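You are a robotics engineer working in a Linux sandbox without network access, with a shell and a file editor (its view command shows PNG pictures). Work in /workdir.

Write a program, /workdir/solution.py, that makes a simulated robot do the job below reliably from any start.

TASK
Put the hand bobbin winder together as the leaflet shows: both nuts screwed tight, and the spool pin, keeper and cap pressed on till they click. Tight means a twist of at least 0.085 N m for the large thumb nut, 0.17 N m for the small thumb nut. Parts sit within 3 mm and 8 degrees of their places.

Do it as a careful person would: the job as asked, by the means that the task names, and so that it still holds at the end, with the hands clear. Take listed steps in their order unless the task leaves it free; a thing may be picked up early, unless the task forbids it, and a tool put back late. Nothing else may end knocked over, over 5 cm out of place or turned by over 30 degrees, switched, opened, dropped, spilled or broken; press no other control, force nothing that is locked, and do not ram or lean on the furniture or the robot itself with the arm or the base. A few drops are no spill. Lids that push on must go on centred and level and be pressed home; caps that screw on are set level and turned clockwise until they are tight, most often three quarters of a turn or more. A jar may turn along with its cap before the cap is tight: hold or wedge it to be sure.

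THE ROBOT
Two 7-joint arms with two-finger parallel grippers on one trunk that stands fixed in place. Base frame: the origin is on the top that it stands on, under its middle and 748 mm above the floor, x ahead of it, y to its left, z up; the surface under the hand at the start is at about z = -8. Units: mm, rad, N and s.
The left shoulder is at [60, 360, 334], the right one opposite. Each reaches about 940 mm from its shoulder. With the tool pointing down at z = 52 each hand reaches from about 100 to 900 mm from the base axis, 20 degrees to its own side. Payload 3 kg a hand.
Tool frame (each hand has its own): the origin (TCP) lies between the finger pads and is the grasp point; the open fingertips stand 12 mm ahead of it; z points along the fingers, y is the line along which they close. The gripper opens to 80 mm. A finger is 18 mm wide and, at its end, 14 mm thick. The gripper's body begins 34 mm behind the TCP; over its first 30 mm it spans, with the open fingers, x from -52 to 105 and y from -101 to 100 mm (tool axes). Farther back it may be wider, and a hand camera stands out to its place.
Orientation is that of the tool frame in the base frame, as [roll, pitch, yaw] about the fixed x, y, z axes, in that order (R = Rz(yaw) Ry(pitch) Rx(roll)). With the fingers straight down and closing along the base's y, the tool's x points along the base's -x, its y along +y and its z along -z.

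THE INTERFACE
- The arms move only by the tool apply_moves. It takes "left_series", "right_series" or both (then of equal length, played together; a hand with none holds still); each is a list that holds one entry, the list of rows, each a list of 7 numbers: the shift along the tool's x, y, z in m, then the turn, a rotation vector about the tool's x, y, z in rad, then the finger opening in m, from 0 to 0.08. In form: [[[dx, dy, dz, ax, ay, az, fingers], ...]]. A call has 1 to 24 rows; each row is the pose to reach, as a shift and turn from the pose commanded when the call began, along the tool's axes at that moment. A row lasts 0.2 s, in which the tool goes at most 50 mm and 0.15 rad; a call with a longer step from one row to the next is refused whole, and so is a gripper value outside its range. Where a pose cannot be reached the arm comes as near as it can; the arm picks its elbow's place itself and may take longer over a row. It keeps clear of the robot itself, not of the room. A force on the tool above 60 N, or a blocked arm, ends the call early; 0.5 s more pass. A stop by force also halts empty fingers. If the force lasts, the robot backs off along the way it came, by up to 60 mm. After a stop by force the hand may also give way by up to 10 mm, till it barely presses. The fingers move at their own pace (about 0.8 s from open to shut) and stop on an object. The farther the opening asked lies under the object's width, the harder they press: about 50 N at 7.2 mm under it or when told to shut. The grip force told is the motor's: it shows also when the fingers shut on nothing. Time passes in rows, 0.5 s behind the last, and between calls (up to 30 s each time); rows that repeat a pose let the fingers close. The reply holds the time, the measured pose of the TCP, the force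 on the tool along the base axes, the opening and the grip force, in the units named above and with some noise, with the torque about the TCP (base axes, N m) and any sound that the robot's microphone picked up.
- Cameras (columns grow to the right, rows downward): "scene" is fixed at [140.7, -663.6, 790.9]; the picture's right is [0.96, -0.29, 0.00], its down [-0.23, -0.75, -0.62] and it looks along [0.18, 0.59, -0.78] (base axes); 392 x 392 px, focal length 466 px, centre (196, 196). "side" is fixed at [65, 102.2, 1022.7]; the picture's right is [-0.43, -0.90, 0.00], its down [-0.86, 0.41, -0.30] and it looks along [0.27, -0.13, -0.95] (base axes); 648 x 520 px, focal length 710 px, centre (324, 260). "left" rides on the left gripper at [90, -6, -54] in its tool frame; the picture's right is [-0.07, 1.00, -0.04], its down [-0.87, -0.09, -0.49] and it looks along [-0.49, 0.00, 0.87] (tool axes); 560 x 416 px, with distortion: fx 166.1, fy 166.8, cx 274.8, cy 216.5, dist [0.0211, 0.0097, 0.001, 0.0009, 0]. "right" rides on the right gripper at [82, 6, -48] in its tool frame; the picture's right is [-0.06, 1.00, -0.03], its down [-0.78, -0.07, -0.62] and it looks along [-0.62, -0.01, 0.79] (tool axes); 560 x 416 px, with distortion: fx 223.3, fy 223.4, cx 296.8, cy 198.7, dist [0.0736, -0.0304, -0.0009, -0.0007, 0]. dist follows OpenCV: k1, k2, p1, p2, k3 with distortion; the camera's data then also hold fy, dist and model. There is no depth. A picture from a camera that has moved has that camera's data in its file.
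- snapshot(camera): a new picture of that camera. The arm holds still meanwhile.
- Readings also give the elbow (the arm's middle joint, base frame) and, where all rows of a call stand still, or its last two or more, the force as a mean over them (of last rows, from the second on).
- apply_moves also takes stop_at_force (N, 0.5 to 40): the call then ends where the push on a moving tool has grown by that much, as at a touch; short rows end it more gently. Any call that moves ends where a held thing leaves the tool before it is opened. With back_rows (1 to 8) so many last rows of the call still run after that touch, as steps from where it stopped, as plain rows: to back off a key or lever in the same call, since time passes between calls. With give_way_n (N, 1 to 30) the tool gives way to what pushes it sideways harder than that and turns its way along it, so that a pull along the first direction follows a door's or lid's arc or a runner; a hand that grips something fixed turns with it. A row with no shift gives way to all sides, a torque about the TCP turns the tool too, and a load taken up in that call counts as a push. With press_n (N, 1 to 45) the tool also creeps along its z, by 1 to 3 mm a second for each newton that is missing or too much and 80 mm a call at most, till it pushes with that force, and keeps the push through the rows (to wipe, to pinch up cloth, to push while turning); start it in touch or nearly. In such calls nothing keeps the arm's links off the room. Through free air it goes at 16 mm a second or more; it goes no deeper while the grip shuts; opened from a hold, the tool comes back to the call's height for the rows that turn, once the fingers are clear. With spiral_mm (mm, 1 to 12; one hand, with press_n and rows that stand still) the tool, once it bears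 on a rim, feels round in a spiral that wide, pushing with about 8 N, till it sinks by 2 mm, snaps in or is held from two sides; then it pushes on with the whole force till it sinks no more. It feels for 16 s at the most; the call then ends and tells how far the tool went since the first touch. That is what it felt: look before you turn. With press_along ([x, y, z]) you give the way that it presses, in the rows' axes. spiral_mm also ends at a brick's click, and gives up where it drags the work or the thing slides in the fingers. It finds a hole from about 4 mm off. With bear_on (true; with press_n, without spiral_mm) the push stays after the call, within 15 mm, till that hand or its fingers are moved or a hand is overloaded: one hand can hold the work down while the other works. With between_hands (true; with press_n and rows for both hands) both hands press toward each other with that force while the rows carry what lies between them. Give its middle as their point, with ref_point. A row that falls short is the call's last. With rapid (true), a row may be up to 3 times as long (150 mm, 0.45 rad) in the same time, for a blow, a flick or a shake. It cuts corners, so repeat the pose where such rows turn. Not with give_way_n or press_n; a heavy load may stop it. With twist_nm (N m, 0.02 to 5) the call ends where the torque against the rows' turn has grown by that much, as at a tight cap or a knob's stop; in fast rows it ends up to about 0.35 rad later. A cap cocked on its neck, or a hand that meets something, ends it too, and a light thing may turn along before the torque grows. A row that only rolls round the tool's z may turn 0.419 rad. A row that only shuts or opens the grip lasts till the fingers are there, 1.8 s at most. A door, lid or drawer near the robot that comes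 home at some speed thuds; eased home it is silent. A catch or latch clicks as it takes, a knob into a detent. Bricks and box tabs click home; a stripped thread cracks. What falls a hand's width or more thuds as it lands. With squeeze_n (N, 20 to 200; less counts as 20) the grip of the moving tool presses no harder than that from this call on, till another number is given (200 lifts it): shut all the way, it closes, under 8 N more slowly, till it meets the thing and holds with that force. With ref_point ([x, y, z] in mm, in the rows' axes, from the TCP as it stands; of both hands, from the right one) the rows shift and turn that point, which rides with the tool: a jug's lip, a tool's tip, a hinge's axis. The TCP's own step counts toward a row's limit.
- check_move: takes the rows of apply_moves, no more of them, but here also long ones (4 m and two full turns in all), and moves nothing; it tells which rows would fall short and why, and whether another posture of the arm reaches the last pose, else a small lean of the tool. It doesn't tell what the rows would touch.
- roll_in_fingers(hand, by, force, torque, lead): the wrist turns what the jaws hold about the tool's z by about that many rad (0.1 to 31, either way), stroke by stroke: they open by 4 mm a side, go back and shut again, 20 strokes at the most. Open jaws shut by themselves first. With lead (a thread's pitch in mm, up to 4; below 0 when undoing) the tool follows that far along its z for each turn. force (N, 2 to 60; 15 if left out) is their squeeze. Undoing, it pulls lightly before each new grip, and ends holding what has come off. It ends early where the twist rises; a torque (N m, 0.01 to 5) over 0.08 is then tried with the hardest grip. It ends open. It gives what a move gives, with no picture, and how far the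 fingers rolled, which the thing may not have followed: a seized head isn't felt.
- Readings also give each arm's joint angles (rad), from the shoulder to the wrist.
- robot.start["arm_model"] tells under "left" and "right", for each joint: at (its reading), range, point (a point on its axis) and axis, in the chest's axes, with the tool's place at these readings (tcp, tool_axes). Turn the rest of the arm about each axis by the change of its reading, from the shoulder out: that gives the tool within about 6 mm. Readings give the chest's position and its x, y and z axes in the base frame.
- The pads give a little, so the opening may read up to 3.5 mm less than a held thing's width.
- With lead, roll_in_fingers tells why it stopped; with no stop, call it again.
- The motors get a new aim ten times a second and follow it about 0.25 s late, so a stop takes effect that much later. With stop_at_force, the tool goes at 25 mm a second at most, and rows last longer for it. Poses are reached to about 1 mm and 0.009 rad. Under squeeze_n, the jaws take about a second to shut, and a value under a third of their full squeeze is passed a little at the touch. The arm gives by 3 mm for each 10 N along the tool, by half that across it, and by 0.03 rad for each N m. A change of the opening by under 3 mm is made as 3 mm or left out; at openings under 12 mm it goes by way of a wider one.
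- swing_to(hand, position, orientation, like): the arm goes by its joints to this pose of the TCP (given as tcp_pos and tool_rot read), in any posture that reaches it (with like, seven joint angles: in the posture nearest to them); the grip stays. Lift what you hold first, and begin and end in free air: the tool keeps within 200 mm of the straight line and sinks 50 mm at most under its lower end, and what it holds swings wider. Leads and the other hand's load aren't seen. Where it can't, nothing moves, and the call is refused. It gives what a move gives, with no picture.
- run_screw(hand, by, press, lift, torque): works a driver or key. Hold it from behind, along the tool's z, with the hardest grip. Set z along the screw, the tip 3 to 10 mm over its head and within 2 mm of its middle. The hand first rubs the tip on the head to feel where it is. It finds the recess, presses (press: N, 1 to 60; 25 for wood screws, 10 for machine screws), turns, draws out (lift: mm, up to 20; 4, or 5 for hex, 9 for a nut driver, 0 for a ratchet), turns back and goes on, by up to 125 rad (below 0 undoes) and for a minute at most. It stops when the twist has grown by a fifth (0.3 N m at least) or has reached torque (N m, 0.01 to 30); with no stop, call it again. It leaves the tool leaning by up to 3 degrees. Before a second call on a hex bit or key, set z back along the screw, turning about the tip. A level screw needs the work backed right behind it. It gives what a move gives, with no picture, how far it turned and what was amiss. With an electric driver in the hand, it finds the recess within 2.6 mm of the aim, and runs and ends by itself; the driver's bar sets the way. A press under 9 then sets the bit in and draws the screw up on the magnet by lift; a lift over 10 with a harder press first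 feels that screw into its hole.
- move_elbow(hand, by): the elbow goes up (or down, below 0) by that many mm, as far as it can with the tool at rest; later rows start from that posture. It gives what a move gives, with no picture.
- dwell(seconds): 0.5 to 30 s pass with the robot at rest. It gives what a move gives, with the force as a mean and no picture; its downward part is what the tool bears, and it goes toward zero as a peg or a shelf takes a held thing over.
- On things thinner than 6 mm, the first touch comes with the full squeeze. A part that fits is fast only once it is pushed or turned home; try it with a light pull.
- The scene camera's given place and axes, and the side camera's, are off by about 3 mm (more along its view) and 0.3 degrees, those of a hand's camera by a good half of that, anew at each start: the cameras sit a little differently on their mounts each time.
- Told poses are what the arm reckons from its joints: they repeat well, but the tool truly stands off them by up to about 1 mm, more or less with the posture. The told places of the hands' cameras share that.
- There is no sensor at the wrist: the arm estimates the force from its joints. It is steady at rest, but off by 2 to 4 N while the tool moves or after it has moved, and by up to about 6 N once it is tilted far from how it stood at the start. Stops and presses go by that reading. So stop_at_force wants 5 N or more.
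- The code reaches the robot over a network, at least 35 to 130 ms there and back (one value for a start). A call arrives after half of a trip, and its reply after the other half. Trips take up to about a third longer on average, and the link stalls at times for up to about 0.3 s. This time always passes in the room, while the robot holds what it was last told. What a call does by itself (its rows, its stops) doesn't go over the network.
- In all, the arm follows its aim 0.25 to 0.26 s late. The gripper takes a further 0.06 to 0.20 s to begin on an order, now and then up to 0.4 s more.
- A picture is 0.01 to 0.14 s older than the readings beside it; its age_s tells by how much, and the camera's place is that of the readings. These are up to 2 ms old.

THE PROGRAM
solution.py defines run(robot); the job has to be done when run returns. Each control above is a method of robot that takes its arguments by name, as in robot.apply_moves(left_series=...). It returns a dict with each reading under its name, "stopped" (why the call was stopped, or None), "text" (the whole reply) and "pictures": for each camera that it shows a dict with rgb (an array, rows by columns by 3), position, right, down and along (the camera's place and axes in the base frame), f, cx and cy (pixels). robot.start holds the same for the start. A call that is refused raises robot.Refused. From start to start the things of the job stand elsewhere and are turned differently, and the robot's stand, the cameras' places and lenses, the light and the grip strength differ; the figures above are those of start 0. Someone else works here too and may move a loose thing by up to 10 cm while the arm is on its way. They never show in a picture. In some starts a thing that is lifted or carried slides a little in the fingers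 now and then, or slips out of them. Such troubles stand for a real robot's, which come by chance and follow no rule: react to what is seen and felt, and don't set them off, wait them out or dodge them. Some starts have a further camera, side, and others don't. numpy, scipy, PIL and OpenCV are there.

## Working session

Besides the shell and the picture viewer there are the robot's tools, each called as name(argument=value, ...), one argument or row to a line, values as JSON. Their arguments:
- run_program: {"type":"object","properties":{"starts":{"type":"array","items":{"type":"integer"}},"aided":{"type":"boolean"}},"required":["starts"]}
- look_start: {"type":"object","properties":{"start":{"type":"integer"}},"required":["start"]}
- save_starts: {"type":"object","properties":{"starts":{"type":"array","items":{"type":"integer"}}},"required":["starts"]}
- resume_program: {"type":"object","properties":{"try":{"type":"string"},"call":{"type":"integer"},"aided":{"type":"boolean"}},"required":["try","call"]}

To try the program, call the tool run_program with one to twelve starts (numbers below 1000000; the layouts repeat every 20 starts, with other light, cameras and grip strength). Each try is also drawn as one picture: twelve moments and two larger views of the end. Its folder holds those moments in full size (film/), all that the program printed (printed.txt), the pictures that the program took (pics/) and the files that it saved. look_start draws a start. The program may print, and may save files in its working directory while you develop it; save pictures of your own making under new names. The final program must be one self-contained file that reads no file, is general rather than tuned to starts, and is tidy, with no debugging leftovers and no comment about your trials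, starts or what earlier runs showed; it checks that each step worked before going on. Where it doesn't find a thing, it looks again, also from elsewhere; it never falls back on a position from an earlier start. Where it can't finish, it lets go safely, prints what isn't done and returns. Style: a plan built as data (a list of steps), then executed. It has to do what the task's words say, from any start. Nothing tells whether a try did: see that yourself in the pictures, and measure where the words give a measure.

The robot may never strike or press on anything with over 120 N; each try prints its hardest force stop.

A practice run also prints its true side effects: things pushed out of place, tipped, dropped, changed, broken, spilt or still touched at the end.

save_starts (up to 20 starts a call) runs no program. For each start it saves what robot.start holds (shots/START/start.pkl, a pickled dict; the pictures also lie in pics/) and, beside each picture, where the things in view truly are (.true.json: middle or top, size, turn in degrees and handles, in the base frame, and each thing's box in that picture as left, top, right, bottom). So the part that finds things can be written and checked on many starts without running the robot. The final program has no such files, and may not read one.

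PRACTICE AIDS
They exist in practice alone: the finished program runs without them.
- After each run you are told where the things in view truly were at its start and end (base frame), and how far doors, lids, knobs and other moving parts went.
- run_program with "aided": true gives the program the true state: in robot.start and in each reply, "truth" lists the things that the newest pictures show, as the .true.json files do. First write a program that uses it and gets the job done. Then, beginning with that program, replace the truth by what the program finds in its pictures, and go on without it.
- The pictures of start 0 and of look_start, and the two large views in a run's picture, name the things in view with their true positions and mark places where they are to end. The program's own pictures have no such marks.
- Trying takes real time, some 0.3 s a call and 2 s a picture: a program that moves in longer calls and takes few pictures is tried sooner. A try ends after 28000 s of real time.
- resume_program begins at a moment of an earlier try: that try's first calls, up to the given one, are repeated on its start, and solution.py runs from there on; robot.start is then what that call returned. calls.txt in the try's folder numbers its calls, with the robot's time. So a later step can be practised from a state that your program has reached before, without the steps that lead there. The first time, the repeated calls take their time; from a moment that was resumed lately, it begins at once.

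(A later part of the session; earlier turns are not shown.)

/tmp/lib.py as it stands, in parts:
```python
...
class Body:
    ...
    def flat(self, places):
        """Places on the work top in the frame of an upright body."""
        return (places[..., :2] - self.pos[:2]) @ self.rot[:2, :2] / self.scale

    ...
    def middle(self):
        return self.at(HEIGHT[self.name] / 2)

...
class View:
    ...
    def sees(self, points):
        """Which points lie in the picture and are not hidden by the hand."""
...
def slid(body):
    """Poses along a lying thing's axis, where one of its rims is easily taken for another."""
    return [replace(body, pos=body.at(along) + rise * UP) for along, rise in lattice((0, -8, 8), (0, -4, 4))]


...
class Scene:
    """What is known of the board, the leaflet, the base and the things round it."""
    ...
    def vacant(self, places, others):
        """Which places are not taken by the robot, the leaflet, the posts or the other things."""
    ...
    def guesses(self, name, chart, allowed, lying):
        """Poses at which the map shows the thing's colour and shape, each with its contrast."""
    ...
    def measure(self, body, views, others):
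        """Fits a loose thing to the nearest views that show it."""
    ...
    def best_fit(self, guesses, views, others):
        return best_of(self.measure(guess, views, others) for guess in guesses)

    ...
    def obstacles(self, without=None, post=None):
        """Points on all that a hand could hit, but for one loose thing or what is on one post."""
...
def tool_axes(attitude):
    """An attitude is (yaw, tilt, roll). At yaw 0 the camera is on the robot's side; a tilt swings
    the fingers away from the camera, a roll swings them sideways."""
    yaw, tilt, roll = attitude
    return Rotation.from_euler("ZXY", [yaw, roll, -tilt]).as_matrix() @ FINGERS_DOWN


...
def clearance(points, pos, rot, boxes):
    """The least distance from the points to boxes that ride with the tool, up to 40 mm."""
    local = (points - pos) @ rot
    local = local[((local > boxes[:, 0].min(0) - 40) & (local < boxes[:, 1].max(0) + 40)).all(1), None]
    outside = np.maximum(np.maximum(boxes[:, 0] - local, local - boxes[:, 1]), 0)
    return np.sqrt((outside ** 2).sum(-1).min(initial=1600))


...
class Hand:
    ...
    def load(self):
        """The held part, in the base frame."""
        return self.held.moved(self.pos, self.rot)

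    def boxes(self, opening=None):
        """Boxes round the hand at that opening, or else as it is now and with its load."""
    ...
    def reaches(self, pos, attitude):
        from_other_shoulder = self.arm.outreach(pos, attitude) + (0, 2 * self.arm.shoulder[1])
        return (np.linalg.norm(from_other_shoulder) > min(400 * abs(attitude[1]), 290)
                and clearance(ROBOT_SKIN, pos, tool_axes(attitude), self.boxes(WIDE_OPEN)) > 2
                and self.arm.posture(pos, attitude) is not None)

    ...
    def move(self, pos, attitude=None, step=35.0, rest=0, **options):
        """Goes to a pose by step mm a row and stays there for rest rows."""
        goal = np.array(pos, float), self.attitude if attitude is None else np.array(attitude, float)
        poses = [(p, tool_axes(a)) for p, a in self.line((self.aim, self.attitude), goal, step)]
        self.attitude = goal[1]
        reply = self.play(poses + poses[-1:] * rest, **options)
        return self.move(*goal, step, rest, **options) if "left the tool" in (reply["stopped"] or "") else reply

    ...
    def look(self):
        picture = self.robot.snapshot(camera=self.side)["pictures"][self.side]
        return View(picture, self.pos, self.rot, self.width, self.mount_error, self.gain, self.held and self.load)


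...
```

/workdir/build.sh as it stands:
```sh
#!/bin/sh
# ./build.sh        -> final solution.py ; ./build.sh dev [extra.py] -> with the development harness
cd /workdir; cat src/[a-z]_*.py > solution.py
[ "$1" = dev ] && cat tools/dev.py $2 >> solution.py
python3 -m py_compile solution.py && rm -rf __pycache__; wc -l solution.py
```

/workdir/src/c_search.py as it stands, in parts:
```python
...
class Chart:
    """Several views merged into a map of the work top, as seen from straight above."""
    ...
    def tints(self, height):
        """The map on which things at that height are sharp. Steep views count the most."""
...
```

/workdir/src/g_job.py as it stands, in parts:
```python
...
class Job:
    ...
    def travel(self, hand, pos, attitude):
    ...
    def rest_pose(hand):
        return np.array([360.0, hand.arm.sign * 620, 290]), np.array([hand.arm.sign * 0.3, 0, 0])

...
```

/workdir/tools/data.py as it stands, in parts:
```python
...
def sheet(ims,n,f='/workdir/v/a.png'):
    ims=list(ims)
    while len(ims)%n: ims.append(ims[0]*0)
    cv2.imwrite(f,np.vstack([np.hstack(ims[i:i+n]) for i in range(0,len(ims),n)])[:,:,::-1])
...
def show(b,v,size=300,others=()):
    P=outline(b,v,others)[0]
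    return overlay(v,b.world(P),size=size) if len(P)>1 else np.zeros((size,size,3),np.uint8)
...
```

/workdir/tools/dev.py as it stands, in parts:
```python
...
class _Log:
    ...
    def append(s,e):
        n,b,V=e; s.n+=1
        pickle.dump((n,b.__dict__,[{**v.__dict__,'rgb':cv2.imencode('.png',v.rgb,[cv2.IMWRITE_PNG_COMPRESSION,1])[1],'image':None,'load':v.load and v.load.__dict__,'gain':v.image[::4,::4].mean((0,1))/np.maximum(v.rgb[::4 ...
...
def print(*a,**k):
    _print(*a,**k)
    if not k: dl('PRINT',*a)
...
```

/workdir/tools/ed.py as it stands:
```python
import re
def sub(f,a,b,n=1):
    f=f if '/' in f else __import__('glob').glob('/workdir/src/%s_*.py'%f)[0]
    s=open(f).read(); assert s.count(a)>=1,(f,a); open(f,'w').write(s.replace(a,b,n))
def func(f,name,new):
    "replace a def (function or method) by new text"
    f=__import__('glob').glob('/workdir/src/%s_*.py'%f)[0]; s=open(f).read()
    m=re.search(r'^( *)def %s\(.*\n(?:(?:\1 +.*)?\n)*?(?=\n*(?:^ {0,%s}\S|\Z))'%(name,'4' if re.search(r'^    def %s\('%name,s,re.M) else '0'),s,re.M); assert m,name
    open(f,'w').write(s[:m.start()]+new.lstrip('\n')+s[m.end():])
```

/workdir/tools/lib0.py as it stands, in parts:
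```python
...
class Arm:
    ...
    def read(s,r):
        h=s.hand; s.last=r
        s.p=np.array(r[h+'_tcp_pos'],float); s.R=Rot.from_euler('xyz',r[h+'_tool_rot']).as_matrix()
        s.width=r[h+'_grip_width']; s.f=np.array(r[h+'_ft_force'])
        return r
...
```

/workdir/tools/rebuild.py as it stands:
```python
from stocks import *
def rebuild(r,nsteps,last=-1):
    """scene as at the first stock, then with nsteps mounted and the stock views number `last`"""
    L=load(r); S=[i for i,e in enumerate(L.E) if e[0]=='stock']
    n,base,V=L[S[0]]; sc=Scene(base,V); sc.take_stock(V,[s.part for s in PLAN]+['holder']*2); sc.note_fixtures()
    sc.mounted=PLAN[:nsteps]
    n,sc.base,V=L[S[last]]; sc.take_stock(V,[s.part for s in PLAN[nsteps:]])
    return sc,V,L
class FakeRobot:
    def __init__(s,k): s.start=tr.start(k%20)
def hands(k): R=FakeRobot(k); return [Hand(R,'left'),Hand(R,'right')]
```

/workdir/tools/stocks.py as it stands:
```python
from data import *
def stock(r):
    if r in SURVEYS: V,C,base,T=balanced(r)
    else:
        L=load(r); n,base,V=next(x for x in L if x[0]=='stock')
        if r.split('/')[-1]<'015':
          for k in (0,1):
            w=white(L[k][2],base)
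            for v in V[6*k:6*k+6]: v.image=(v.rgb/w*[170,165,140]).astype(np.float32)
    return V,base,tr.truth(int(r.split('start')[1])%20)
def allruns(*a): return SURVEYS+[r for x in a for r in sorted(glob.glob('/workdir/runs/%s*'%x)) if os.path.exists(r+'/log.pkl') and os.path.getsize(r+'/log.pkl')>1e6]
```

run_program(
  starts=[286,288,289,290,291,292,293,294],
)

```text
start 286: the program ran to its end; ended at 1540 s after 747 calls; force stops 0; side effects: none; picture: runs/069_start286/film.png
truly, at the start (base frame, mm): crank wheel middle [454.0, -252.0, 24.0], turned -55.0 degrees; drive spindle middle [494.0, 58.0, 37.0], turned 119.0 degrees; long-arm bobbin middle [452.0, -396.0, 11.0], turned 31.0 degrees; tension disc middle [350.0, 210.0, 20.0], turned -93.0 degrees; tension disc middle [343.0, 276.0, 20.0], turned 77.0 degrees; tension spring middle [477.0, -323.0, 14.0], turned -148.0 degrees; large spool middle [443.0, 35.0, 35.0], turned 171.0 degrees; large thumb nut middle [498.0, -406.0, 13.0], turned -148.0 degrees; bobbin keeper middle [277.0, 304.0, 13.0], turned -153.0 degrees; small thumb nut middle [491.0, 229.0, 13.0], turned 37.0 degrees; spool pin middle [454.0, 348.0, 18.0], turned 66.0 degrees; spool cap middle [320.0, -345.0, 14.0], turned -33.0 degrees; bobbin winder leaflet middle [636.0, 6.0, 129.0], turned -84.0 degrees; project board middle [375.0, -35.0, 10.0], turned -84.0 degrees; winder base middle [342.0, -38.0, 43.0], turned -84.0 degrees
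truly, at the end (base frame, mm): crank wheel middle [349.0, -84.0, 57.0], turned 151.0 degrees; drive spindle middle [317.0, -29.0, 58.0], turned 74.0 degrees; long-arm bobbin middle [317.0, -29.0, 75.0], turned 110.0 degrees; tension disc middle [301.0, 34.0, 42.0], turned -40.0 degrees; tension disc middle [301.0, 35.0, 46.0], turned -171.0 degrees; tension spring middle [302.0, 34.0, 56.0], turned -94.0 degrees; large spool middle [366.0, 47.0, 78.0], turned 131.0 degrees; large thumb nut middle [350.0, -84.0, 75.0], turned -66.0 degrees; bobbin keeper middle [317.0, -29.0, 88.0], turned -161.0 degrees; small thumb nut middle [302.0, 35.0, 70.0], turned 10.0 degrees; spool pin middle [366.0, 46.0, 74.0], turned 113.0 degrees; spool cap middle [366.0, 46.0, 116.0], turned -10.0 degrees
truly, parts that move: door lever turns from 0 (shut) to 40 (open) degrees: -0 at the start, -0 to -0 on the way, -0 at the end
The winder is put together.
confirmed 12 real 1816 cpu 71 mem 257

start 288: the program ran to its end; ended at 1483 s after 766 calls; force stops 0; side effects: none; picture: runs/069_start288/film.png
truly, at the start (base frame, mm): crank wheel middle [446.0, -227.0, 20.0], turned 21.0 degrees; drive spindle middle [413.0, -36.0, 34.0], turned -62.0 degrees; long-arm bobbin middle [421.0, -364.0, 7.0], turned 26.0 degrees; tension disc middle [321.0, 256.0, 16.0], turned -95.0 degrees; tension disc middle [314.0, 324.0, 16.0], turned -98.0 degrees; tension spring middle [261.0, 361.0, 10.0], turned -101.0 degrees; large spool middle [444.0, 201.0, 32.0], turned 71.0 degrees; large thumb nut middle [322.0, -376.0, 9.0], turned -20.0 degrees; bobbin keeper middle [362.0, -346.0, 9.0], turned 38.0 degrees; small thumb nut middle [268.0, 263.0, 9.0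], turned -140.0 degrees; spool pin middle [461.0, 365.0, 9.0], turned 139.0 degrees; spool cap middle [309.0, -157.0, 10.0], turned -57.0 degrees; bobbin winder leaflet middle [620.0, 30.0, 125.0], turned -84.0 degrees; project board middle [347.0, 2.0, 6.0], turned -84.0 degrees; winder base middle [313.0, -2.0, 40.0], turned -84.0 degrees
truly, at the end (base frame, mm): crank wheel middle [319.0, -50.0, 54.0], turned 85.0 degrees; drive spindle middle [286.0, 8.0, 56.0], turned -2.0 degrees; long-arm bobbin middle [286.0, 9.0, 73.0], turned 134.0 degrees; tension disc middle [270.0, 73.0, 39.0], turned -110.0 degrees; tension disc middle [271.0, 73.0, 44.0], turned 165.0 degrees; tension spring middle [270.0, 73.0, 54.0], turned -43.0 degrees; large spool middle [337.0, 85.0, 77.0], turned 26.0 degrees; large thumb nut middle [320.0, -50.0, 73.0], turned 95.0 degrees; bobbin keeper middle [286.0, 8.0, 86.0], turned 70.0 degrees; small thumb nut middle [270.0, 74.0, 69.0], turned -117.0 degrees; spool pin middle [337.0, 85.0, 72.0], turned 88.0 degrees; spool cap middle [337.0, 85.0, 116.0], turned -43.0 degrees
truly, parts that move: door lever turns from 0 (shut) to 40 (open) degrees: -0 at the start, -0 to -0 on the way, -0 at the end
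long-arm bobbin: it slipped out of the fingers
The winder is put together.
confirmed 12 real 1710 cpu 75 mem 259

start 289: the program ran to its end; ended at 1561 s after 786 calls; force stops 0; side effects: none; picture: runs/069_start289/film.png
truly, at the start (base frame, mm): crank wheel middle [462.0, -222.0, 21.0], turned -121.0 degrees; drive spindle middle [319.0, 61.0, 35.0], turned 25.0 degrees; long-arm bobbin middle [505.0, -318.0, 8.0], turned -136.0 degrees; tension disc middle [318.0, 168.0, 17.0], turned -65.0 degrees; tension disc middle [312.0, 235.0, 17.0], turned -100.0 degrees; tension spring middle [460.0, -402.0, 11.0], turned 27.0 degrees; large spool middle [471.0, 84.0, 33.0], turned -130.0 degrees; large thumb nut middle [373.0, -417.0, 10.0], turned -98.0 degrees; bobbin keeper middle [396.0, 223.0, 10.0], turned 91.0 degrees; small thumb nut middle [278.0, 208.0, 10.0], turned 150.0 degrees; spool pin middle [240.0, 260.0, 15.0], turned 43.0 degrees; spool cap middle [505.0, -396.0, 11.0], turned 135.0 degrees; bobbin winder leaflet middle [616.0, -56.0, 126.0], turned -84.0 degrees; project board middle [342.0, -83.0, 7.0], turned -84.0 degrees; winder base middle [309.0, -86.0, 40.0], turned -84.0 degrees
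truly, at the end (base frame, mm): crank wheel middle [316.0, -136.0, 55.0], turned -92.0 degrees; drive spindle middle [283.0, -78.0, 56.0], turned 42.0 degrees; long-arm bobbin middle [283.0, -78.0, 73.0], turned -66.0 degrees; tension disc middle [267.0, -14.0, 39.0], turned 26.0 degrees; tension disc middle [267.0, -13.0, 44.0], turned -27.0 degrees; tension spring middle [268.0, -13.0, 54.0], turned 91.0 degrees; large spool middle [333.0, -2.0, 76.0], turned 154.0 degrees; large thumb nut middle [316.0, -135.0, 73.0], turned -113.0 degrees; bobbin keeper middle [283.0, -78.0, 86.0], turned 85.0 degrees; small thumb nut middle [268.0, -13.0, 68.0], turned 133.0 degrees; spool pin middle [333.0, -2.0, 72.0], turned -83.0 degrees; spool cap middle [333.0, -2.0, 115.0], turned -168.0 degrees
truly, parts that move: door lever turns from 0 (shut) to 40 (open) degrees: -0 at the start, -0 to -0 on the way, -0 at the end
crank wheel: it slipped out of the fingers
The winder is put together.
confirmed 12 real 1973 cpu 88 mem 259

start 290: the program ran to its end; ended at 1482 s after 736 calls; force stops 0; side effects: none; picture: runs/069_start290/film.png
truly, at the start (base frame, mm): crank wheel middle [428.0, -258.0, 18.0], turned -70.0 degrees; drive spindle middle [502.0, 132.0, 32.0], turned 60.0 degrees; long-arm bobbin middle [307.0, 242.0, 5.0], turned -109.0 degrees; tension disc middle [368.0, 196.0, 14.0], turned -75.0 degrees; tension disc middle [363.0, 262.0, 14.0], turned -92.0 degrees; tension spring middle [512.0, 225.0, 8.0], turned -18.0 degrees; large spool middle [467.0, 14.0, 30.0], turned 50.0 degrees; large thumb nut middle [535.0, -255.0, 7.0], turned -171.0 degrees; bobbin keeper middle [327.0, -261.0, 7.0], turned -94.0 degrees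; small thumb nut middle [482.0, -383.0, 7.0], turned 10.0 degrees; spool pin middle [413.0, 367.0, 9.0], turned 118.0 degrees; spool cap middle [547.0, -390.0, 8.0], turned -91.0 degrees; bobbin winder leaflet middle [662.0, -28.0, 123.0], turned -85.0 degrees; project board middle [388.0, -50.0, 4.0], turned -85.0 degrees; winder base middle [355.0, -53.0, 37.0], turned -85.0 degrees
truly, at the end (base frame, mm): crank wheel middle [361.0, -101.0, 51.0], turned -132.0 degrees; drive spindle middle [329.0, -44.0, 52.0], turned 19.0 degrees; long-arm bobbin middle [329.0, -44.0, 69.0], turned -138.0 degrees; tension disc middle [316.0, 20.0, 36.0], turned -54.0 degrees; tension disc middle [316.0, 20.0, 40.0], turned -24.0 degrees; tension spring middle [315.0, 19.0, 50.0], turned -66.0 degrees; large spool middle [380.0, 29.0, 72.0], turned 21.0 degrees; large thumb nut middle [361.0, -101.0, 69.0], turned 69.0 degrees; bobbin keeper middle [329.0, -44.0, 82.0], turned -13.0 degrees; small thumb nut middle [316.0, 20.0, 65.0], turned -110.0 degrees; spool pin middle [381.0, 29.0, 68.0], turned 81.0 degrees; spool cap middle [381.0, 30.0, 110.0], turned -25.0 degrees
truly, parts that move: door lever turns from 0 (shut) to 40 (open) degrees: -0 at the start, -0 to -0 on the way, -0 at the end
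The winder is put together.
confirmed 12 real 1802 cpu 67 mem 258

start 291: the program ran to its end; ended at 1404 s after 708 calls; force stops 0; side effects: none; picture: runs/069_start291/film.png
truly, at the start (base frame, mm): crank wheel middle [437.0, -206.0, 17.0], turned 68.0 degrees; drive spindle middle [385.0, 155.0, 31.0], turned -146.0 degrees; long-arm bobbin middle [414.0, 263.0, 5.0], turned 30.0 degrees; tension disc middle [371.0, 246.0, 14.0], turned 111.0 degrees; tension disc middle [369.0, 312.0, 14.0], turned 108.0 degrees; tension spring middle [379.0, 377.0, 8.0], turned -132.0 degrees; large spool middle [488.0, 100.0, 29.0], turned 63.0 degrees; large thumb nut middle [469.0, -389.0, 7.0], turned 128.0 degrees; bobbin keeper middle [511.0, -378.0, 7.0], turned 20.0 degrees; small thumb nut middle [293.0, -149.0, 7.0], turned 106.0 degrees; spool pin middle [480.0, 357.0, 12.0], turned -20.0 degrees; spool cap middle [309.0, -342.0, 8.0], turned -139.0 degrees; bobbin winder leaflet middle [650.0, 6.0, 123.0], turned -89.0 degrees; project board middle [375.0, 1.0, 4.0], turned -89.0 degrees; winder base middle [342.0, 0.0, 37.0], turned -89.0 degrees
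truly, at the end (base frame, mm): crank wheel middle [347.0, -47.0, 50.0], turned -85.0 degrees; drive spindle middle [318.0, 11.0, 52.0], turned -132.0 degrees; long-arm bobbin middle [319.0, 11.0, 68.0], turned -31.0 degrees; tension disc middle [309.0, 75.0, 40.0], turned 105.0 degrees; tension disc middle [309.0, 75.0, 35.0], turned -155.0 degrees; tension spring middle [308.0, 76.0, 50.0], turned -173.0 degrees; large spool middle [372.0, 81.0, 72.0], turned 18.0 degrees; large thumb nut middle [347.0, -47.0, 68.0], turned -163.0 degrees; bobbin keeper middle [318.0, 11.0, 81.0], turned 89.0 degrees; small thumb nut middle [308.0, 75.0, 64.0], turned 45.0 degrees; spool pin middle [372.0, 81.0, 67.0], turned 115.0 degrees; spool cap middle [372.0, 81.0, 109.0], turned -111.0 degrees
The winder is put together.
confirmed 12 real 1668 cpu 77 mem 257

start 292: the program ran to its end; ended at 1549 s after 810 calls; force stops 0; side effects: none; picture: runs/069_start292/film.png
truly, at the start (base frame, mm): crank wheel middle [421.0, -139.0, 25.0], turned 30.0 degrees; drive spindle middle [425.0, 4.0, 39.0], turned -76.0 degrees; long-arm bobbin middle [314.0, 409.0, 13.0], turned -33.0 degrees; tension disc middle [304.0, 300.0, 21.0], turned 108.0 degrees; tension disc middle [299.0, 366.0, 21.0], turned 79.0 degrees; tension spring middle [238.0, 203.0, 15.0], turned -115.0 degrees; large spool middle [447.0, 96.0, 37.0], turned 58.0 degrees; large thumb nut middle [344.0, -294.0, 14.0], turned -42.0 degrees; bobbin keeper middle [477.0, -242.0, 14.0], turned 54.0 degrees; small thumb nut middle [409.0, -249.0, 14.0], turned 120.0 degrees; spool pin middle [449.0, 309.0, 14.0], turned -58.0 degrees; spool cap middle [318.0, -153.0, 15.0], turned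 54.0 degrees; bobbin winder leaflet middle [598.0, 74.0, 130.0], turned -85.0 degrees
truly, at the end (base frame, mm): crank wheel middle [298.0, 1.0, 59.0], turned 142.0 degrees; drive spindle middle [266.0, 59.0, 60.0], turned -103.0 degrees; long-arm bobbin middle [266.0, 59.0, 77.0], turned -145.0 degrees; tension disc middle [253.0, 123.0, 48.0], turned -106.0 degrees; tension disc middle [253.0, 123.0, 43.0], turned -125.0 degrees; tension spring middle [254.0, 122.0, 58.0], turned -153.0 degrees; large spool middle [318.0, 133.0, 80.0], turned 18.0 degrees; large thumb nut middle [299.0, 1.0, 77.0], turned -39.0 degrees; bobbin keeper middle [266.0, 59.0, 90.0], turned 98.0 degrees; small thumb nut middle [253.0, 122.0, 72.0], turned -1.0 degrees; spool pin middle [318.0, 132.0, 76.0], turned 45.0 degrees; spool cap middle [318.0, 132.0, 118.0], turned 99.0 degrees; laundry tub middle [597.0, -834.0, 34.0], turned -81.0 degrees
tension disc: it slipped out of the fingers
spool pin: it slipped out of the fingers
The winder is put together.
confirmed 12 real 1713 cpu 89 mem 261

start 293: the program ran to its end; ended at 1415 s after 713 calls; force stops 0; side effects: none; picture: runs/069_start293/film.png
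truly, at the start (base frame, mm): crank wheel middle [487.0, -124.0, 22.0], turned 0.0 degrees; drive spindle middle [443.0, 152.0, 36.0], turned -2.0 degrees; long-arm bobbin middle [480.0, 369.0, 10.0], turned -72.0 degrees; tension disc middle [380.0, 318.0, 19.0], turned -84.0 degrees; tension disc middle [377.0, 384.0, 19.0], turned -84.0 degrees; tension spring middle [456.0, 453.0, 12.0], turned 100.0 degrees; large spool middle [500.0, 184.0, 34.0], turned -43.0 degrees; large thumb nut middle [316.0, -298.0, 11.0], turned 24.0 degrees; bobbin keeper middle [414.0, -283.0, 12.0], turned -9.0 degrees; small thumb nut middle [493.0, -314.0, 11.0], turned 162.0 degrees; spool pin middle [425.0, 433.0, 17.0], turned -22.0 degrees; spool cap middle [500.0, -272.0, 13.0], turned -68.0 degrees; bobbin winder leaflet middle [666.0, 76.0, 128.0], turned -88.0 degrees; project board middle [391.0, 69.0, 9.0], turned -87.0 degrees; winder base middle [358.0, 68.0, 42.0], turned -87.0 degrees
truly, at the end (base frame, mm): crank wheel middle [363.0, 22.0, 56.0], turned 114.0 degrees; drive spindle middle [333.0, 80.0, 57.0], turned 85.0 degrees; long-arm bobbin middle [332.0, 80.0, 74.0], turned -61.0 degrees; tension disc middle [322.0, 144.0, 45.0], turned -105.0 degrees; tension disc middle [321.0, 144.0, 41.0], turned -60.0 degrees; tension spring middle [322.0, 145.0, 55.0], turned 138.0 degrees; large spool middle [386.0, 152.0, 77.0], turned -77.0 degrees; large thumb nut middle [363.0, 22.0, 74.0], turned -88.0 degrees; bobbin keeper middle [333.0, 80.0, 87.0], turned 36.0 degrees; small thumb nut middle [321.0, 144.0, 70.0], turned -113.0 degrees; spool pin middle [386.0, 152.0, 73.0], turned 117.0 degrees; spool cap middle [386.0, 152.0, 116.0], turned -22.0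 degrees; laundry tub middle [631.0, -826.0, 28.0], turned -83.0 degrees
The winder is put together.
confirmed 12 real 1792 cpu 67 mem 257

start 294: the program ran to its end; ended at 1872 s after 921 calls; force stops 0; side effects: none; picture: runs/069_start294/film.png
truly, at the start (base frame, mm): crank wheel middle [423.0, -263.0, 24.0], turned 18.0 degrees; drive spindle middle [466.0, -30.0, 38.0], turned -174.0 degrees; long-arm bobbin middle [370.0, -472.0, 11.0], turned 11.0 degrees; tension disc middle [341.0, 179.0, 20.0], turned -73.0 degrees; tension disc middle [335.0, 246.0, 20.0], turned -87.0 degrees; large spool middle [487.0, 35.0, 36.0], turned -49.0 degrees; large thumb nut middle [310.0, -293.0, 13.0], turned -28.0 degrees; bobbin keeper middle [490.0, -415.0, 13.0], turned 5.0 degrees; small thumb nut middle [250.0, 285.0, 13.0], turned 173.0 degrees; spool pin middle [560.0, 332.0, 9.0], turned -143.0 degrees; spool cap middle [340.0, -393.0, 14.0], turned 49.0 degrees; bobbin winder leaflet middle [636.0, -57.0, 129.0], turned -85.0 degrees; project board middle [363.0, -71.0, 10.0], turned -85.0 degrees; winder base middle [329.0, -74.0, 43.0], turned -85.0 degrees
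truly, at the end (base frame, mm): crank wheel middle [337.0, -122.0, 58.0], turned -154.0 degrees; drive spindle middle [304.0, -65.0, 59.0], turned -151.0 degrees; long-arm bobbin middle [304.0, -65.0, 76.0], turned 104.0 degrees; tension disc middle [290.0, -1.0, 42.0], turned -28.0 degrees; tension disc middle [290.0, 0.0, 47.0], turned 15.0 degrees; tension spring middle [290.0, -1.0, 57.0], turned -46.0 degrees; large spool middle [354.0, 11.0, 79.0], turned -119.0 degrees; large thumb nut middle [337.0, -122.0, 76.0], turned -11.0 degrees; bobbin keeper middle [304.0, -65.0, 89.0], turned 75.0 degrees; small thumb nut middle [289.0, 0.0, 71.0], turned -125.0 degrees; spool pin middle [354.0, 10.0, 75.0], turned 54.0 degrees; spool cap middle [354.0, 10.0, 118.0], turned 119.0 degrees; door lever middle [701.0, 843.0, 277.0], turned to -0.0 degrees (shut 0.0, open 40.0)
truly, parts that move: door lever turns from 0 (shut) to 40 (open) degrees: -0 at the start, -0 to -0 on the way, -0 at the end
crank wheel: it slipped out of the fingers
small thumb nut: it slipped out of the fingers
The winder is put together.
confirmed 12 real 2107 cpu 161 mem 259
```

```bash
cd /workdir; cat > tools/sum.sh <<'E'
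#!/bin/sh
# anomalies of a batch
cd /workdir
for d in runs/$1*; do echo "== ${d##*_start} rel $(grep released $d/dev.txt | sed 's/.*+//' | tr '\n' ' ') stocks $(grep -c ' stock ' $d/dev.txt) maxcost $(grep stance $d/dev.txt | sed 's/.*cost //' | sort -n | tail -1) spirals $(grep -c spiral_mm $d/dev.txt) notches $(grep -c TWIST $d/dev.txt) held $(grep -c 'TIGHT False' $d/dev.txt) short $(grep -c 'out of reach' $d/dev.txt)"
grep "GONE\|thud\|crack\|PRINT" $d/dev.txt | grep -v "confirmed\|put together" | sed 's/apply_moves //; s/F \[.* w / w /; s/  */ /g' | cut -c1-${W:-120}; done
E
chmod +x tools/sum.sh; tools/sum.sh 069; W=130 ./dv 069_start294 "small thumb nut: it slipped" | grep "stock\|follow\|stance\|STEP" | head -12
```

```text
== 286 rel 0 20 20 20 20 20 20 20 20 20  stocks 1 maxcost 3.8 spirals 0 notches 10 held 0 short 0
== 288 rel -0 20 20 20 20 20 20 20 20 20  stocks 2 maxcost 4.5 spirals 0 notches 9 held 0 short 0
 521 #255 right [376.8, -245.0, 136.8] w 0.0 heard: thud | stopped in row 4 (right hand): the held thing left the tool; 
 524 #257 PRINT long-arm bobbin: it slipped out of the fingers
== 289 rel -0 20 20 20 20 20 20 20 20 20  stocks 2 maxcost 3.5 spirals 0 notches 14 held 0 short 0
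 143 #81 PRINT crank wheel: it slipped out of the fingers
 222 #133 follow 5 crank wheel [ 463.91 -218.85 16.57] GONE
== 290 rel 0 20 20 20 20 20 20 20 20 20  stocks 1 maxcost 3.2 spirals 0 notches 8 held 0 short 0
== 291 rel 0 20 20 20 20 20 20 20 20 20  stocks 1 maxcost 3.8 spirals 0 notches 12 held 0 short 0
 128 #71 follow 3 crank wheel [ 437.26 -206.06 13.88] GONE
== 292 rel 0 20 20 20 20 20 20 20 20 20  stocks 3 maxcost 6.2 spirals 1 notches 11 held 0 short 0
 734 #383 swing_to right [304.5, 299.8, 140.0] w 0.0 heard: thud | stopped (right hand): the held thing left the tool; t
 744 #387 PRINT tension disc: it slipped out of the fingers
1214 #616 left [399.8, 278.7, 176.5] w 0.0 heard: thud | stopped in row 13 (left hand): the held thing left the tool; th
1217 #618 PRINT spool pin: it slipped out of the fingers
== 293 rel 0 20 20 20 20 20 20 20 20 20  stocks 1 maxcost 3.8 spirals 1 notches 11 held 0 short 0
== 294 rel 0 20 20 20 20 20 20 20 20 20  stocks 6 maxcost 3.6 spirals 1 notches 9 held 0 short 0
 156 #85 PRINT crank wheel: it slipped out of the fingers
 936 #498 right [250.1, 284.5, 139.4] w 0.0 heard: thud | stopped in row 4 (right hand): the held thing left the tool; t
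 938 #500 PRINT small thumb nut: it slipped out of the fingers
1001 #544 stock 62 3 of 4 [('pool cap',340,-394,14),('ge spool',487,34,36),('humb nut',251,285,12)]
1034 #554 follow 63 small thumb nut [250.91 284.9 12.2 ] [-0.62 0.51 0.33] ax [0. 0. 1.] q 0.78 
1034 #554 stance right [250.29 285.42 21.64] [2.87 -0. 0. ] cost 1.9
1376 #639 STEP spool pin
1435 #681 stock 79 2 of 3 [('pool cap',340,-394,14),('ge spool',487,34,36)]
1507 #719 stock 80 2 of 3 [('pool cap',340,-394,14),('ge spool',487,34,36)]
1572 #754 stock 81 3 of 3 [('pool cap',340,-394,14),('ge spool',487,34,36),('pool pin',562,331,8,'L')]
1588 #762 follow 82 spool pin [561.66 331.46 8.04] [0.04 0.36 0.24] ax [-0.78 0.59 -0.21] q 0.71 
1588 #762 stance left [585.11 314.05 17.67] [-0.65 0. 0. ] cost 0.7
1702 #818 STEP large spool
1725 #831 follow 89 large spool [486.56 34.35 36.39] [1.04 0.12 -0.86] ax [0. 0. 1.] q 0.72 
1725 #831 stance left [487.6 34.47 51.39] [-0.44 -0. 0. ] cost 1.4
```

```bash
cd /workdir && cat src/c_search.py | sed -n 1,48p; grep " stock " runs/069_start294/dev.txt | grep -o "stock [0-9]* [0-9]* of [0-9]*\|('pool pin[^)]*)" | tr '\n' ' '; ./py <<'E'
from rebuild import *
L=load('069_start294'); S=[i for i,e in enumerate(L.E) if e[0]=='stock']
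n,base,V=L[S[0]]; sc=Scene(base,V); pin=L[82][1]; ims=[]
for s in S:
    V=L[s][2]; C=Chart(V); allowed=sc.vacant(C.grid,[])&C.covered
    near=np.linalg.norm(C.grid-pin.middle[:2],axis=-1)<25
    b,q=sc.measure(pin,V,[])
    print(s,'allowed',allowed[near].mean().round(2),'true q %.2f'%q,b.middle-pin.middle)
    for c,g in sc.guesses('spool pin',C,allowed,True):
        b,q=sc.best_fit(slid(g)[::3],V,[]); print('    %.2f'%c,g.middle.round(),g.axis,'q %.2f'%q,b.middle.round()) if s in(62,79) else 0
    if s in (62,79):
        for c,g in list(sc.guesses('spool pin',C,near,True))[:2]:
            b,q=sc.best_fit(slid(g)[::3],V,[]); print('  near %.2f'%c,g.middle.round(),g.axis,'q %.2f'%q,b.middle.round())
        W=sorted((v for v in V if v.sees(pin.middle)),key=lambda v:np.linalg.norm(v.pos-pin.middle))[:2]; ims+=[show(pin,v) for v in W]
print(sc.leaflet.flat(pin.middle))
sheet(ims,4)
E
```

```text
# --------------------------------------------------------------------------- searching

def likeness(tints, mean, spread):
    """From 0 to 1. It counts little if a strong colour comes out stronger still."""
    off = (tints - mean) / spread
    off = np.where((np.abs(mean) > (0.4, 0.4, np.inf)) & (off * mean > 0), off / 4, off)
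    return np.exp(-0.5 * (off ** 2).sum(-1)).astype(np.float32)


def tint(rgb):
    red, green, blue = np.moveaxis(np.log(rgb + 8), -1, 0)
    return np.stack([red - green, blue - green, (red + green + blue) / 3], -1)


class Chart:
    """Several views merged into a map of the work top, as seen from straight above."""
    PITCH = 2.0

    def __init__(self, views, low=(130, -620), high=(700, 620)):
        self.views = views
        self.grid = np.stack(np.meshgrid(*map(np.arange, low, high, [self.PITCH] * 2), indexing="ij"), -1)
        coarse = np.pad(self.grid[2::4, 2::4], ((0, 0), (0, 0), (0, 1)), constant_values=15)
        seen = sum(view.sees(coarse) for view in views).astype(np.uint8)
        seen = cv2.erode(cv2.dilate(seen, None, iterations=2), None, iterations=4)
        self.covered = cv2.resize(seen, self.grid.shape[1::-1]) >= 2

    def tints(self, height):
        """The map on which things at that height are sharp. Steep views count the most."""
        points = np.dstack([self.grid, np.broadcast_to(height, self.grid.shape[:2])])
        coarse = points[2::4, 2::4]
        total, weights = 0.0, 1e-9
        for view in self.views:
            weight = cv2.erode(view.sees(coarse) * unit(view.pos - coarse)[..., 2] ** 8, None)
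            weight = cv2.resize(weight, points.shape[1::-1])[..., None]
            total, weights = total + weight * tint(view.sample(view.project(points))), weights + weight
        return total / weights

    def matches(self, values, shape, headings=(0.0,), count=1, allowed=True):
        """Where a flat shape stands out best on a map: a list of (contrast, place, heading).

        shape(u, v) tells which points lie inside, with u along its heading.
        """
        x, y = np.mgrid[-120:121, -120:121] * self.PITCH
        contrasts = []
        for heading in headings:
            cos, sin = np.cos(heading), np.sin(heading)
            inside = shape(x * cos + y * sin, y * cos - x * sin).astype(np.float32)
            around = cv2.dilate(inside, cv2.getStructuringElement(cv2.MORPH_ELLIPSE, (9, 9))) - inside
stock 2 13 of 14 stock 4 11 of 12 stock 62 3 of 4 stock 79 2 of 3 stock 80 2 of 3 stock 81 3 of 3 ('pool pin', 562, 331, 8, 'L') 2 allowed 0.68 true q 0.63 [-0.19 -0.6  -0.55]
4 allowed 0.68 true q 0.67 [-0.35 -0.56 -0.03]
62 allowed 0.71 true q 0.71 [-0.17 -0.33 -0.82]
    0.23 [304. -28.  38.] [ 0.46 -0.87 -0.2 ] q 0.34 [304. -28.  43.]
    0.23 [304. -28.  38.] [-0.46  0.87 -0.2 ] q 0.35 [305. -32.  41.]
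    0.22 [274. -26.  35.] [-0.5  -0.81 -0.31] q 0.36 [273. -24.  34.]
    0.22 [274. -26.  29.] [ 0.52  0.85 -0.  ] q 0.22 [270. -27.  27.]
    0.22 [308.  22.  35.] [ 0.58  0.75 -0.31] q 0.34 [308.  22.  34.]
    0.22 [308.  22.  29.] [-0.61 -0.79 -0.  ] q 0.21 [308.  23.  30.]
  near 0.47 [566. 330.   9.] [-0.84  0.51 -0.2 ] q 0.84 [560. 332.  10.]
  near 0.47 [566. 330.   9.] [ 0.84 -0.51 -0.2 ] q 0.35 [566. 330.   9.]
79 allowed 0.71 true q 0.64 [-0.13 -0.5  -0.32]
    0.22 [188. 278.  12.] [ 1.   -0.04 -0.07] q 0.38 [192. 278.   9.]
    0.22 [188. 278.  14.] [-0.95  0.04 -0.32] q 0.14 [177. 277.  12.]
    0.20 [290. -46.  38.] [ 0.01  0.98 -0.2 ] q 0.30 [292. -39.  37.]
    0.20 [290. -46.  38.] [-0.01 -0.98 -0.2 ] q 0.32 [293. -40.  46.]
    0.20 [188. 430.   9.] [ 0.98  0.   -0.2 ] q 0.26 [191. 431.   5.]
    0.20 [188. 430.   9.] [-0.98  0.   -0.2 ] q 0.04 [195. 429.   8.]
  near 0.48 [566. 330.   9.] [-0.84  0.51 -0.2 ] q 0.62 [562. 331.   8.]
  near 0.48 [566. 330.   9.] [ 0.84 -0.51 -0.2 ] q 0.34 [567. 331.   7.]
80 allowed 0.48 true q 0.66 [ 0.05 -0.89 -0.47]
81 allowed 1.0 true q 0.80 [-0.04 -0.33 -0.23]
[-395.78   53.46]
```

View /workdir/v/a.png

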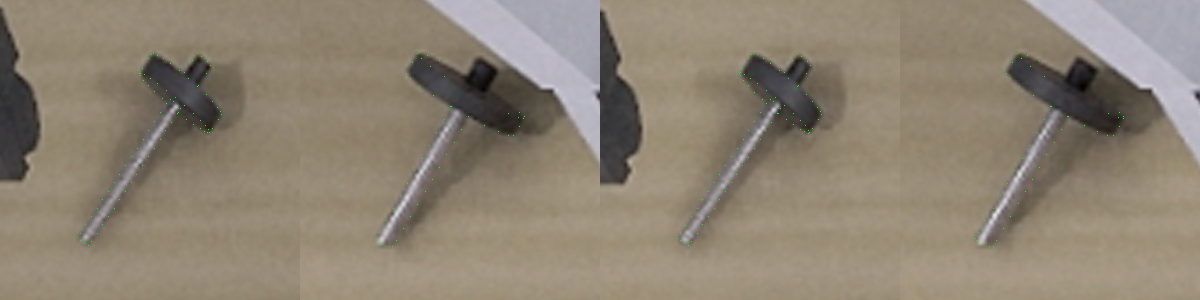

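```bash
cd /workdir && sed -n 48,72p src/c_search.py; ./py <<'E'
from rebuild import *
ims=[]
for r in ('069_start294','069_start293','069_start290','069_start289'):
    L=load(r); S=[i for i,e in enumerate(L.E) if e[0]=='stock']
    n,base,V=L[S[0]]; C=Chart(V); print(r,V[0].focal,V[-1].focal,V[0].pos-V[0].tcp,V[0].axes[:,2],V[-1].axes[:,2])
    coarse=np.pad(C.grid,((0,0),(0,0),(0,1)),constant_values=15); seen=sum(v.sees(coarse) for v in V)
    g=np.clip(np.exp(C.tints(base.pos[2])[...,2]),0,255).astype(np.uint8); im=np.dstack([g,g,g])
    im[~C.covered,0]=255; im[seen==1,2]=255; im[seen==0]=0
    ims.append(im[::-1,::-1])
sheet(ims,2)
E
```

```text
            around = cv2.dilate(inside, cv2.getStructuringElement(cv2.MORPH_ELLIPSE, (9, 9))) - inside
            cut = np.argwhere(around + around[::-1, ::-1]).min()
            kernel = (inside / inside.sum() - around / around.sum())[cut:-cut, cut:-cut]
            contrasts.append(cv2.filter2D(values.astype(np.float32), -1, kernel))
        best, which = np.max(contrasts, 0), np.argmax(contrasts, 0)
        peaks = np.argwhere((best >= cv2.dilate(best, np.ones((13, 13)))) & allowed)
        peaks = peaks[np.argsort(-best[tuple(peaks.T)])[:count]]
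        return [(best[i, j], self.grid[i, j], headings[which[i, j]]) for i, j in peaks]


def find_base(views):
    """The base, as the bright plate whose rim and posts fit best; None if it isn't in view."""
    chart = Chart(views, (130, -400), (620, 400))
    brightness = chart.tints(PLATE_TOP)[..., 2]
    brightness[brightness < 1] = np.median(brightness[brightness >= 1])
    rows = np.vstack([stack(profile, *place) for place, profile in POSTS.values()])
    spots = chart.matches(brightness, lambda u, v: (abs(u) < PLATE_HALF[0]) & (abs(v) < PLATE_HALF[1]),
                          np.arange(0, np.pi, 0.07), count=2)
    fits = [fit(Body("base", [*place, 0], turn([0, 0, heading + flip]), 0.97, rows), views,
                (8, 8, 12), (0, 0, 0.1), 4, (10, 6, 4, 2.5, 1.5))
            for _, place, heading in spots for flip in (0, np.pi)]
    base, share = best_of(fits)
    return base if share > 0.5 else None


069_start294 [176.5 176.4] [254.7 254.6] [-54.71  -3.41  83.88] [ 0.11  0.01 -0.99] [ 0.1  -0.   -0.99]
069_start293 [191.6 190.7] [177.3 177.3] [-56.99  -4.63  81.96] [ 0.06 -0.05 -1.  ] [ 0.11  0.05 -0.99]
069_start290 [166.7 167. ] [189.9 190. ] [-54.78  -3.05  85.83] [ 0.11 -0.01 -0.99] [ 0.2   0.04 -0.98]
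069_start289 [183.5 183. ] [173.2 173.1] [-56.85   2.56  82.78] [ 0.18 -0.03 -0.98] [ 0.17 -0.   -0.99]
```

View /workdir/v/a.png

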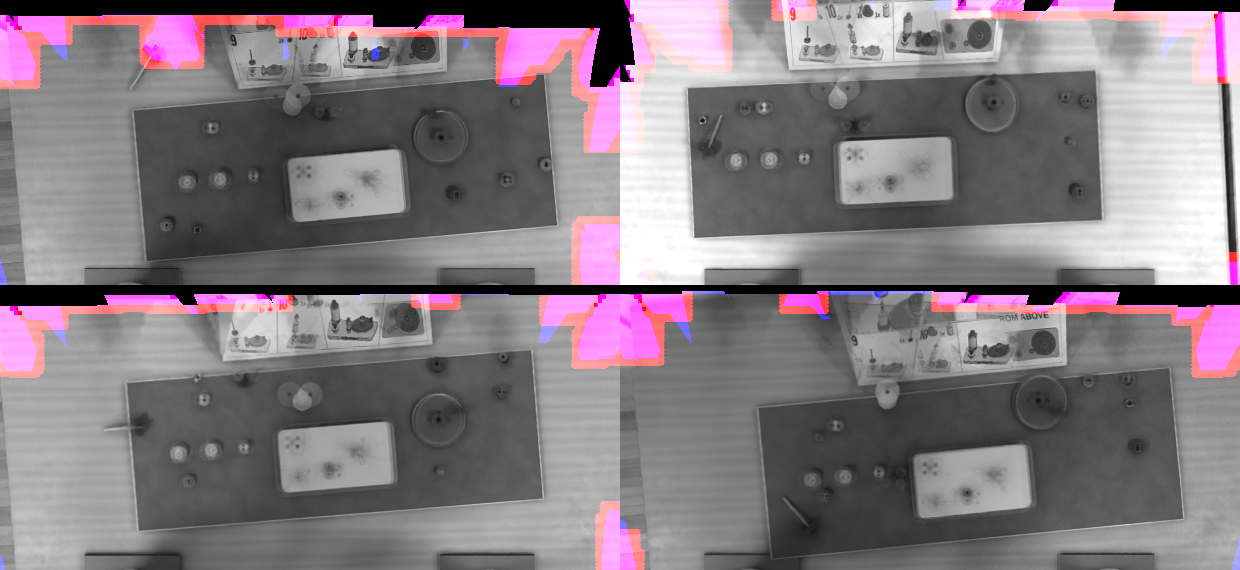

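```bash
cd /workdir && ./py <<'E'
from rebuild import *
import copy
ims=[]
for r in ('069_start294','069_start293'):
  for extra in ([(550,420)],[(540,370),(540,500)]):
    L=load(r); S=[i for i,e in enumerate(L.E) if e[0]=='stock']
    n,base,V=L[S[0]]; C0=Chart(V); W=list(V)
    for v,s in ((V[4],1),(V[10],-1)):
        for x,y in extra:
            w=copy.copy(v); d=np.array([x,s*y,195])-v.tcp; w.tcp=v.tcp+d; w.pos=v.pos+d; W.append(w)
    C=Chart(W)
    g=np.clip(np.exp(C0.tints(base.pos[2])[...,2]),0,255).astype(np.uint8); im=np.dstack([g,g,g])
    im[~C.covered,0]=255
    ims.append(im[::-1,::-1][:150])
sheet(ims,2)
for k in range(20):
    sc=pickle.load(open('/workdir/v/scenes/%d.pkl'%k,'rb')); H=hands(k); O=sc.obstacles()
    print(k,[[round(clearance(O,np.array([x,h.arm.sign*y,195]),tool_axes((0,-0.45,0)),h.boxes(80))) for x,y in((470,80),(550,420),(550,360),(540,310))] for h in H],H[0].reaches(np.array([550,420,195]),(0,-.45,0)),end='; ')
E
```

```text
0 [[40, 40, 40, 40], [40, 40, 30, 17]] True; 1 [[40, 0, 0, 0], [40, 40, 40, 40]] True; 2 [[40, 40, 40, 40], [40, 40, 40, 40]] True; 3 [[40, 40, 40, 34], [40, 40, 40, 26]] True; 4 [[40, 40, 40, 40], [40, 40, 40, 40]] True; 5 [[40, 40, 40, 40], [40, 40, 40, 40]] True; 6 [[40, 40, 40, 40], [40, 40, 40, 40]] True; 7 [[40, 40, 40, 40], [40, 40, 18, 27]] True; 8 [[40, 40, 27, 14], [40, 40, 40, 40]] True; 9 [[40, 40, 40, 40], [40, 40, 40, 38]] True; 10 [[40, 40, 40, 40], [40, 40, 40, 40]] True; 11 [[40, 40, 40, 40], [40, 40, 40, 40]] True; 12 [[40, 33, 2, 0], [40, 40, 40, 40]] True; 13 [[40, 40, 40, 40], [40, 40, 40, 40]] True; 14 [[40, 40, 40, 40], [40, 40, 40, 40]] True; 15 [[40, 40, 40, 40], [40, 30, 1, 0]] True; 16 [[40, 40, 40, 26], [40, 40, 40, 40]] True; 17 [[40, 40, 40, 40], [40, 40, 40, 35]] True; 18 [[40, 40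, 40, 40], [40, 40, 40, 40]] True; 19 [[40, 40, 40, 40], [40, 27, 7, 13]] True; 
```

View /workdir/v/a.png

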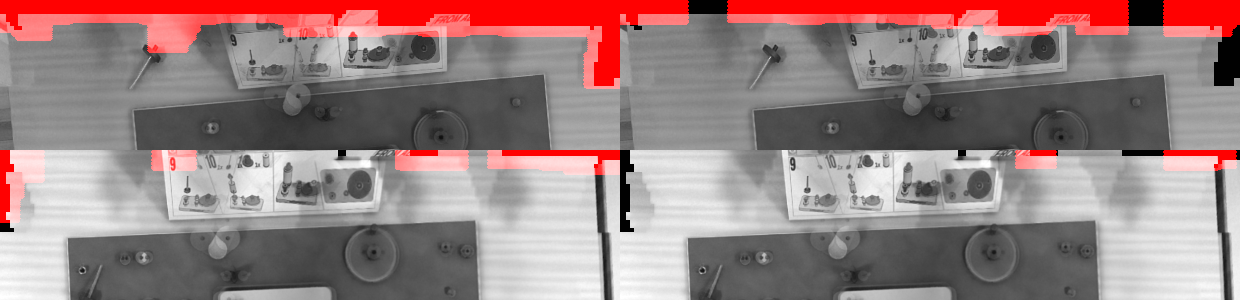

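```bash
cd /workdir && python3 - <<'E'
import sys; sys.path.insert(0,'/workdir/tools')
from ed import *
s=open('/workdir/src/g_job.py').read()
if 'def lookout' not in s:
    func('g','overlook','''
    @staticmethod
    def lookout(hand, x, y):
        """A pose for a view straight down, from a height that is clear of everything on the board."""
        return np.array([x, hand.arm.sign * y, 195.0]), np.array([0, -0.45, 0])

    def overlook(self, hand, x, y):
        if self.scene:
            self.travel(hand, *self.lookout(hand, x, y))
        else:
            hand.move(*self.lookout(hand, x, y), rest=1)
        return hand.look()
''')
    func('g','sweep','''
    def sweep(self, hand, shift=0.0):
        """Views of the hand's half of the work top; once the leaflet is known, also from beside it."""
        def clear(pos, attitude):
            return self.scene and clearance(self.scene.obstacles(), pos, tool_axes(attitude), hand.boxes()) > 35

        spots = (470, 80), (340, 80), (340, 260), (470, 260), (555, 360), (555, 490), (470, 440), (340, 440)
        views = [self.overlook(hand, x, y + shift) for x, y in spots
                 if x < 500 or clear(*self.lookout(hand, x, y + shift))]
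        hand.move(*self.rest_pose(hand))
        return views
''')
E
sed -n '/---- finding things/,/def calibrate/p' src/g_job.py; ./py <<'E'
from rebuild import *
H=hands(0)
print([h.reaches(*Job.lookout(h,555,y)) for h in H for y in (300,360,490,540)])
E
./build.sh dev
```

```text
    # ---- finding things

    @staticmethod
    def lookout(hand, x, y):
        """A pose for a view straight down, from a height that is clear of everything on the board."""
        return np.array([x, hand.arm.sign * y, 195.0]), np.array([0, -0.45, 0])

    def overlook(self, hand, x, y):
        if self.scene:
            self.travel(hand, *self.lookout(hand, x, y))
        else:
            hand.move(*self.lookout(hand, x, y), rest=1)
        return hand.look()

    def sweep(self, hand, shift=0.0):
        """Views of the hand's half of the work top; once the leaflet is known, also from beside it."""
        def clear(pos, attitude):
            return self.scene and clearance(self.scene.obstacles(), pos, tool_axes(attitude), hand.boxes()) > 35

        spots = (470, 80), (340, 80), (340, 260), (470, 260), (555, 360), (555, 490), (470, 440), (340, 440)
        views = [self.overlook(hand, x, y + shift) for x, y in spots
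                 if x < 500 or clear(*self.lookout(hand, x, y + shift))]
        hand.move(*self.rest_pose(hand))
        return views

    def search_base(self, hand):
        for x, y in ((390, 0), (450, 80), (340, -80)):
            base = find_base([self.overlook(hand, x, y + aside) for aside in (70, -50)])
            if base:
                return base
        raise Trouble("the winder's base was not found")

    def calibrate(self, hand, base):
[True, True, True, True, True, True, True, True]
1885 solution.py
```

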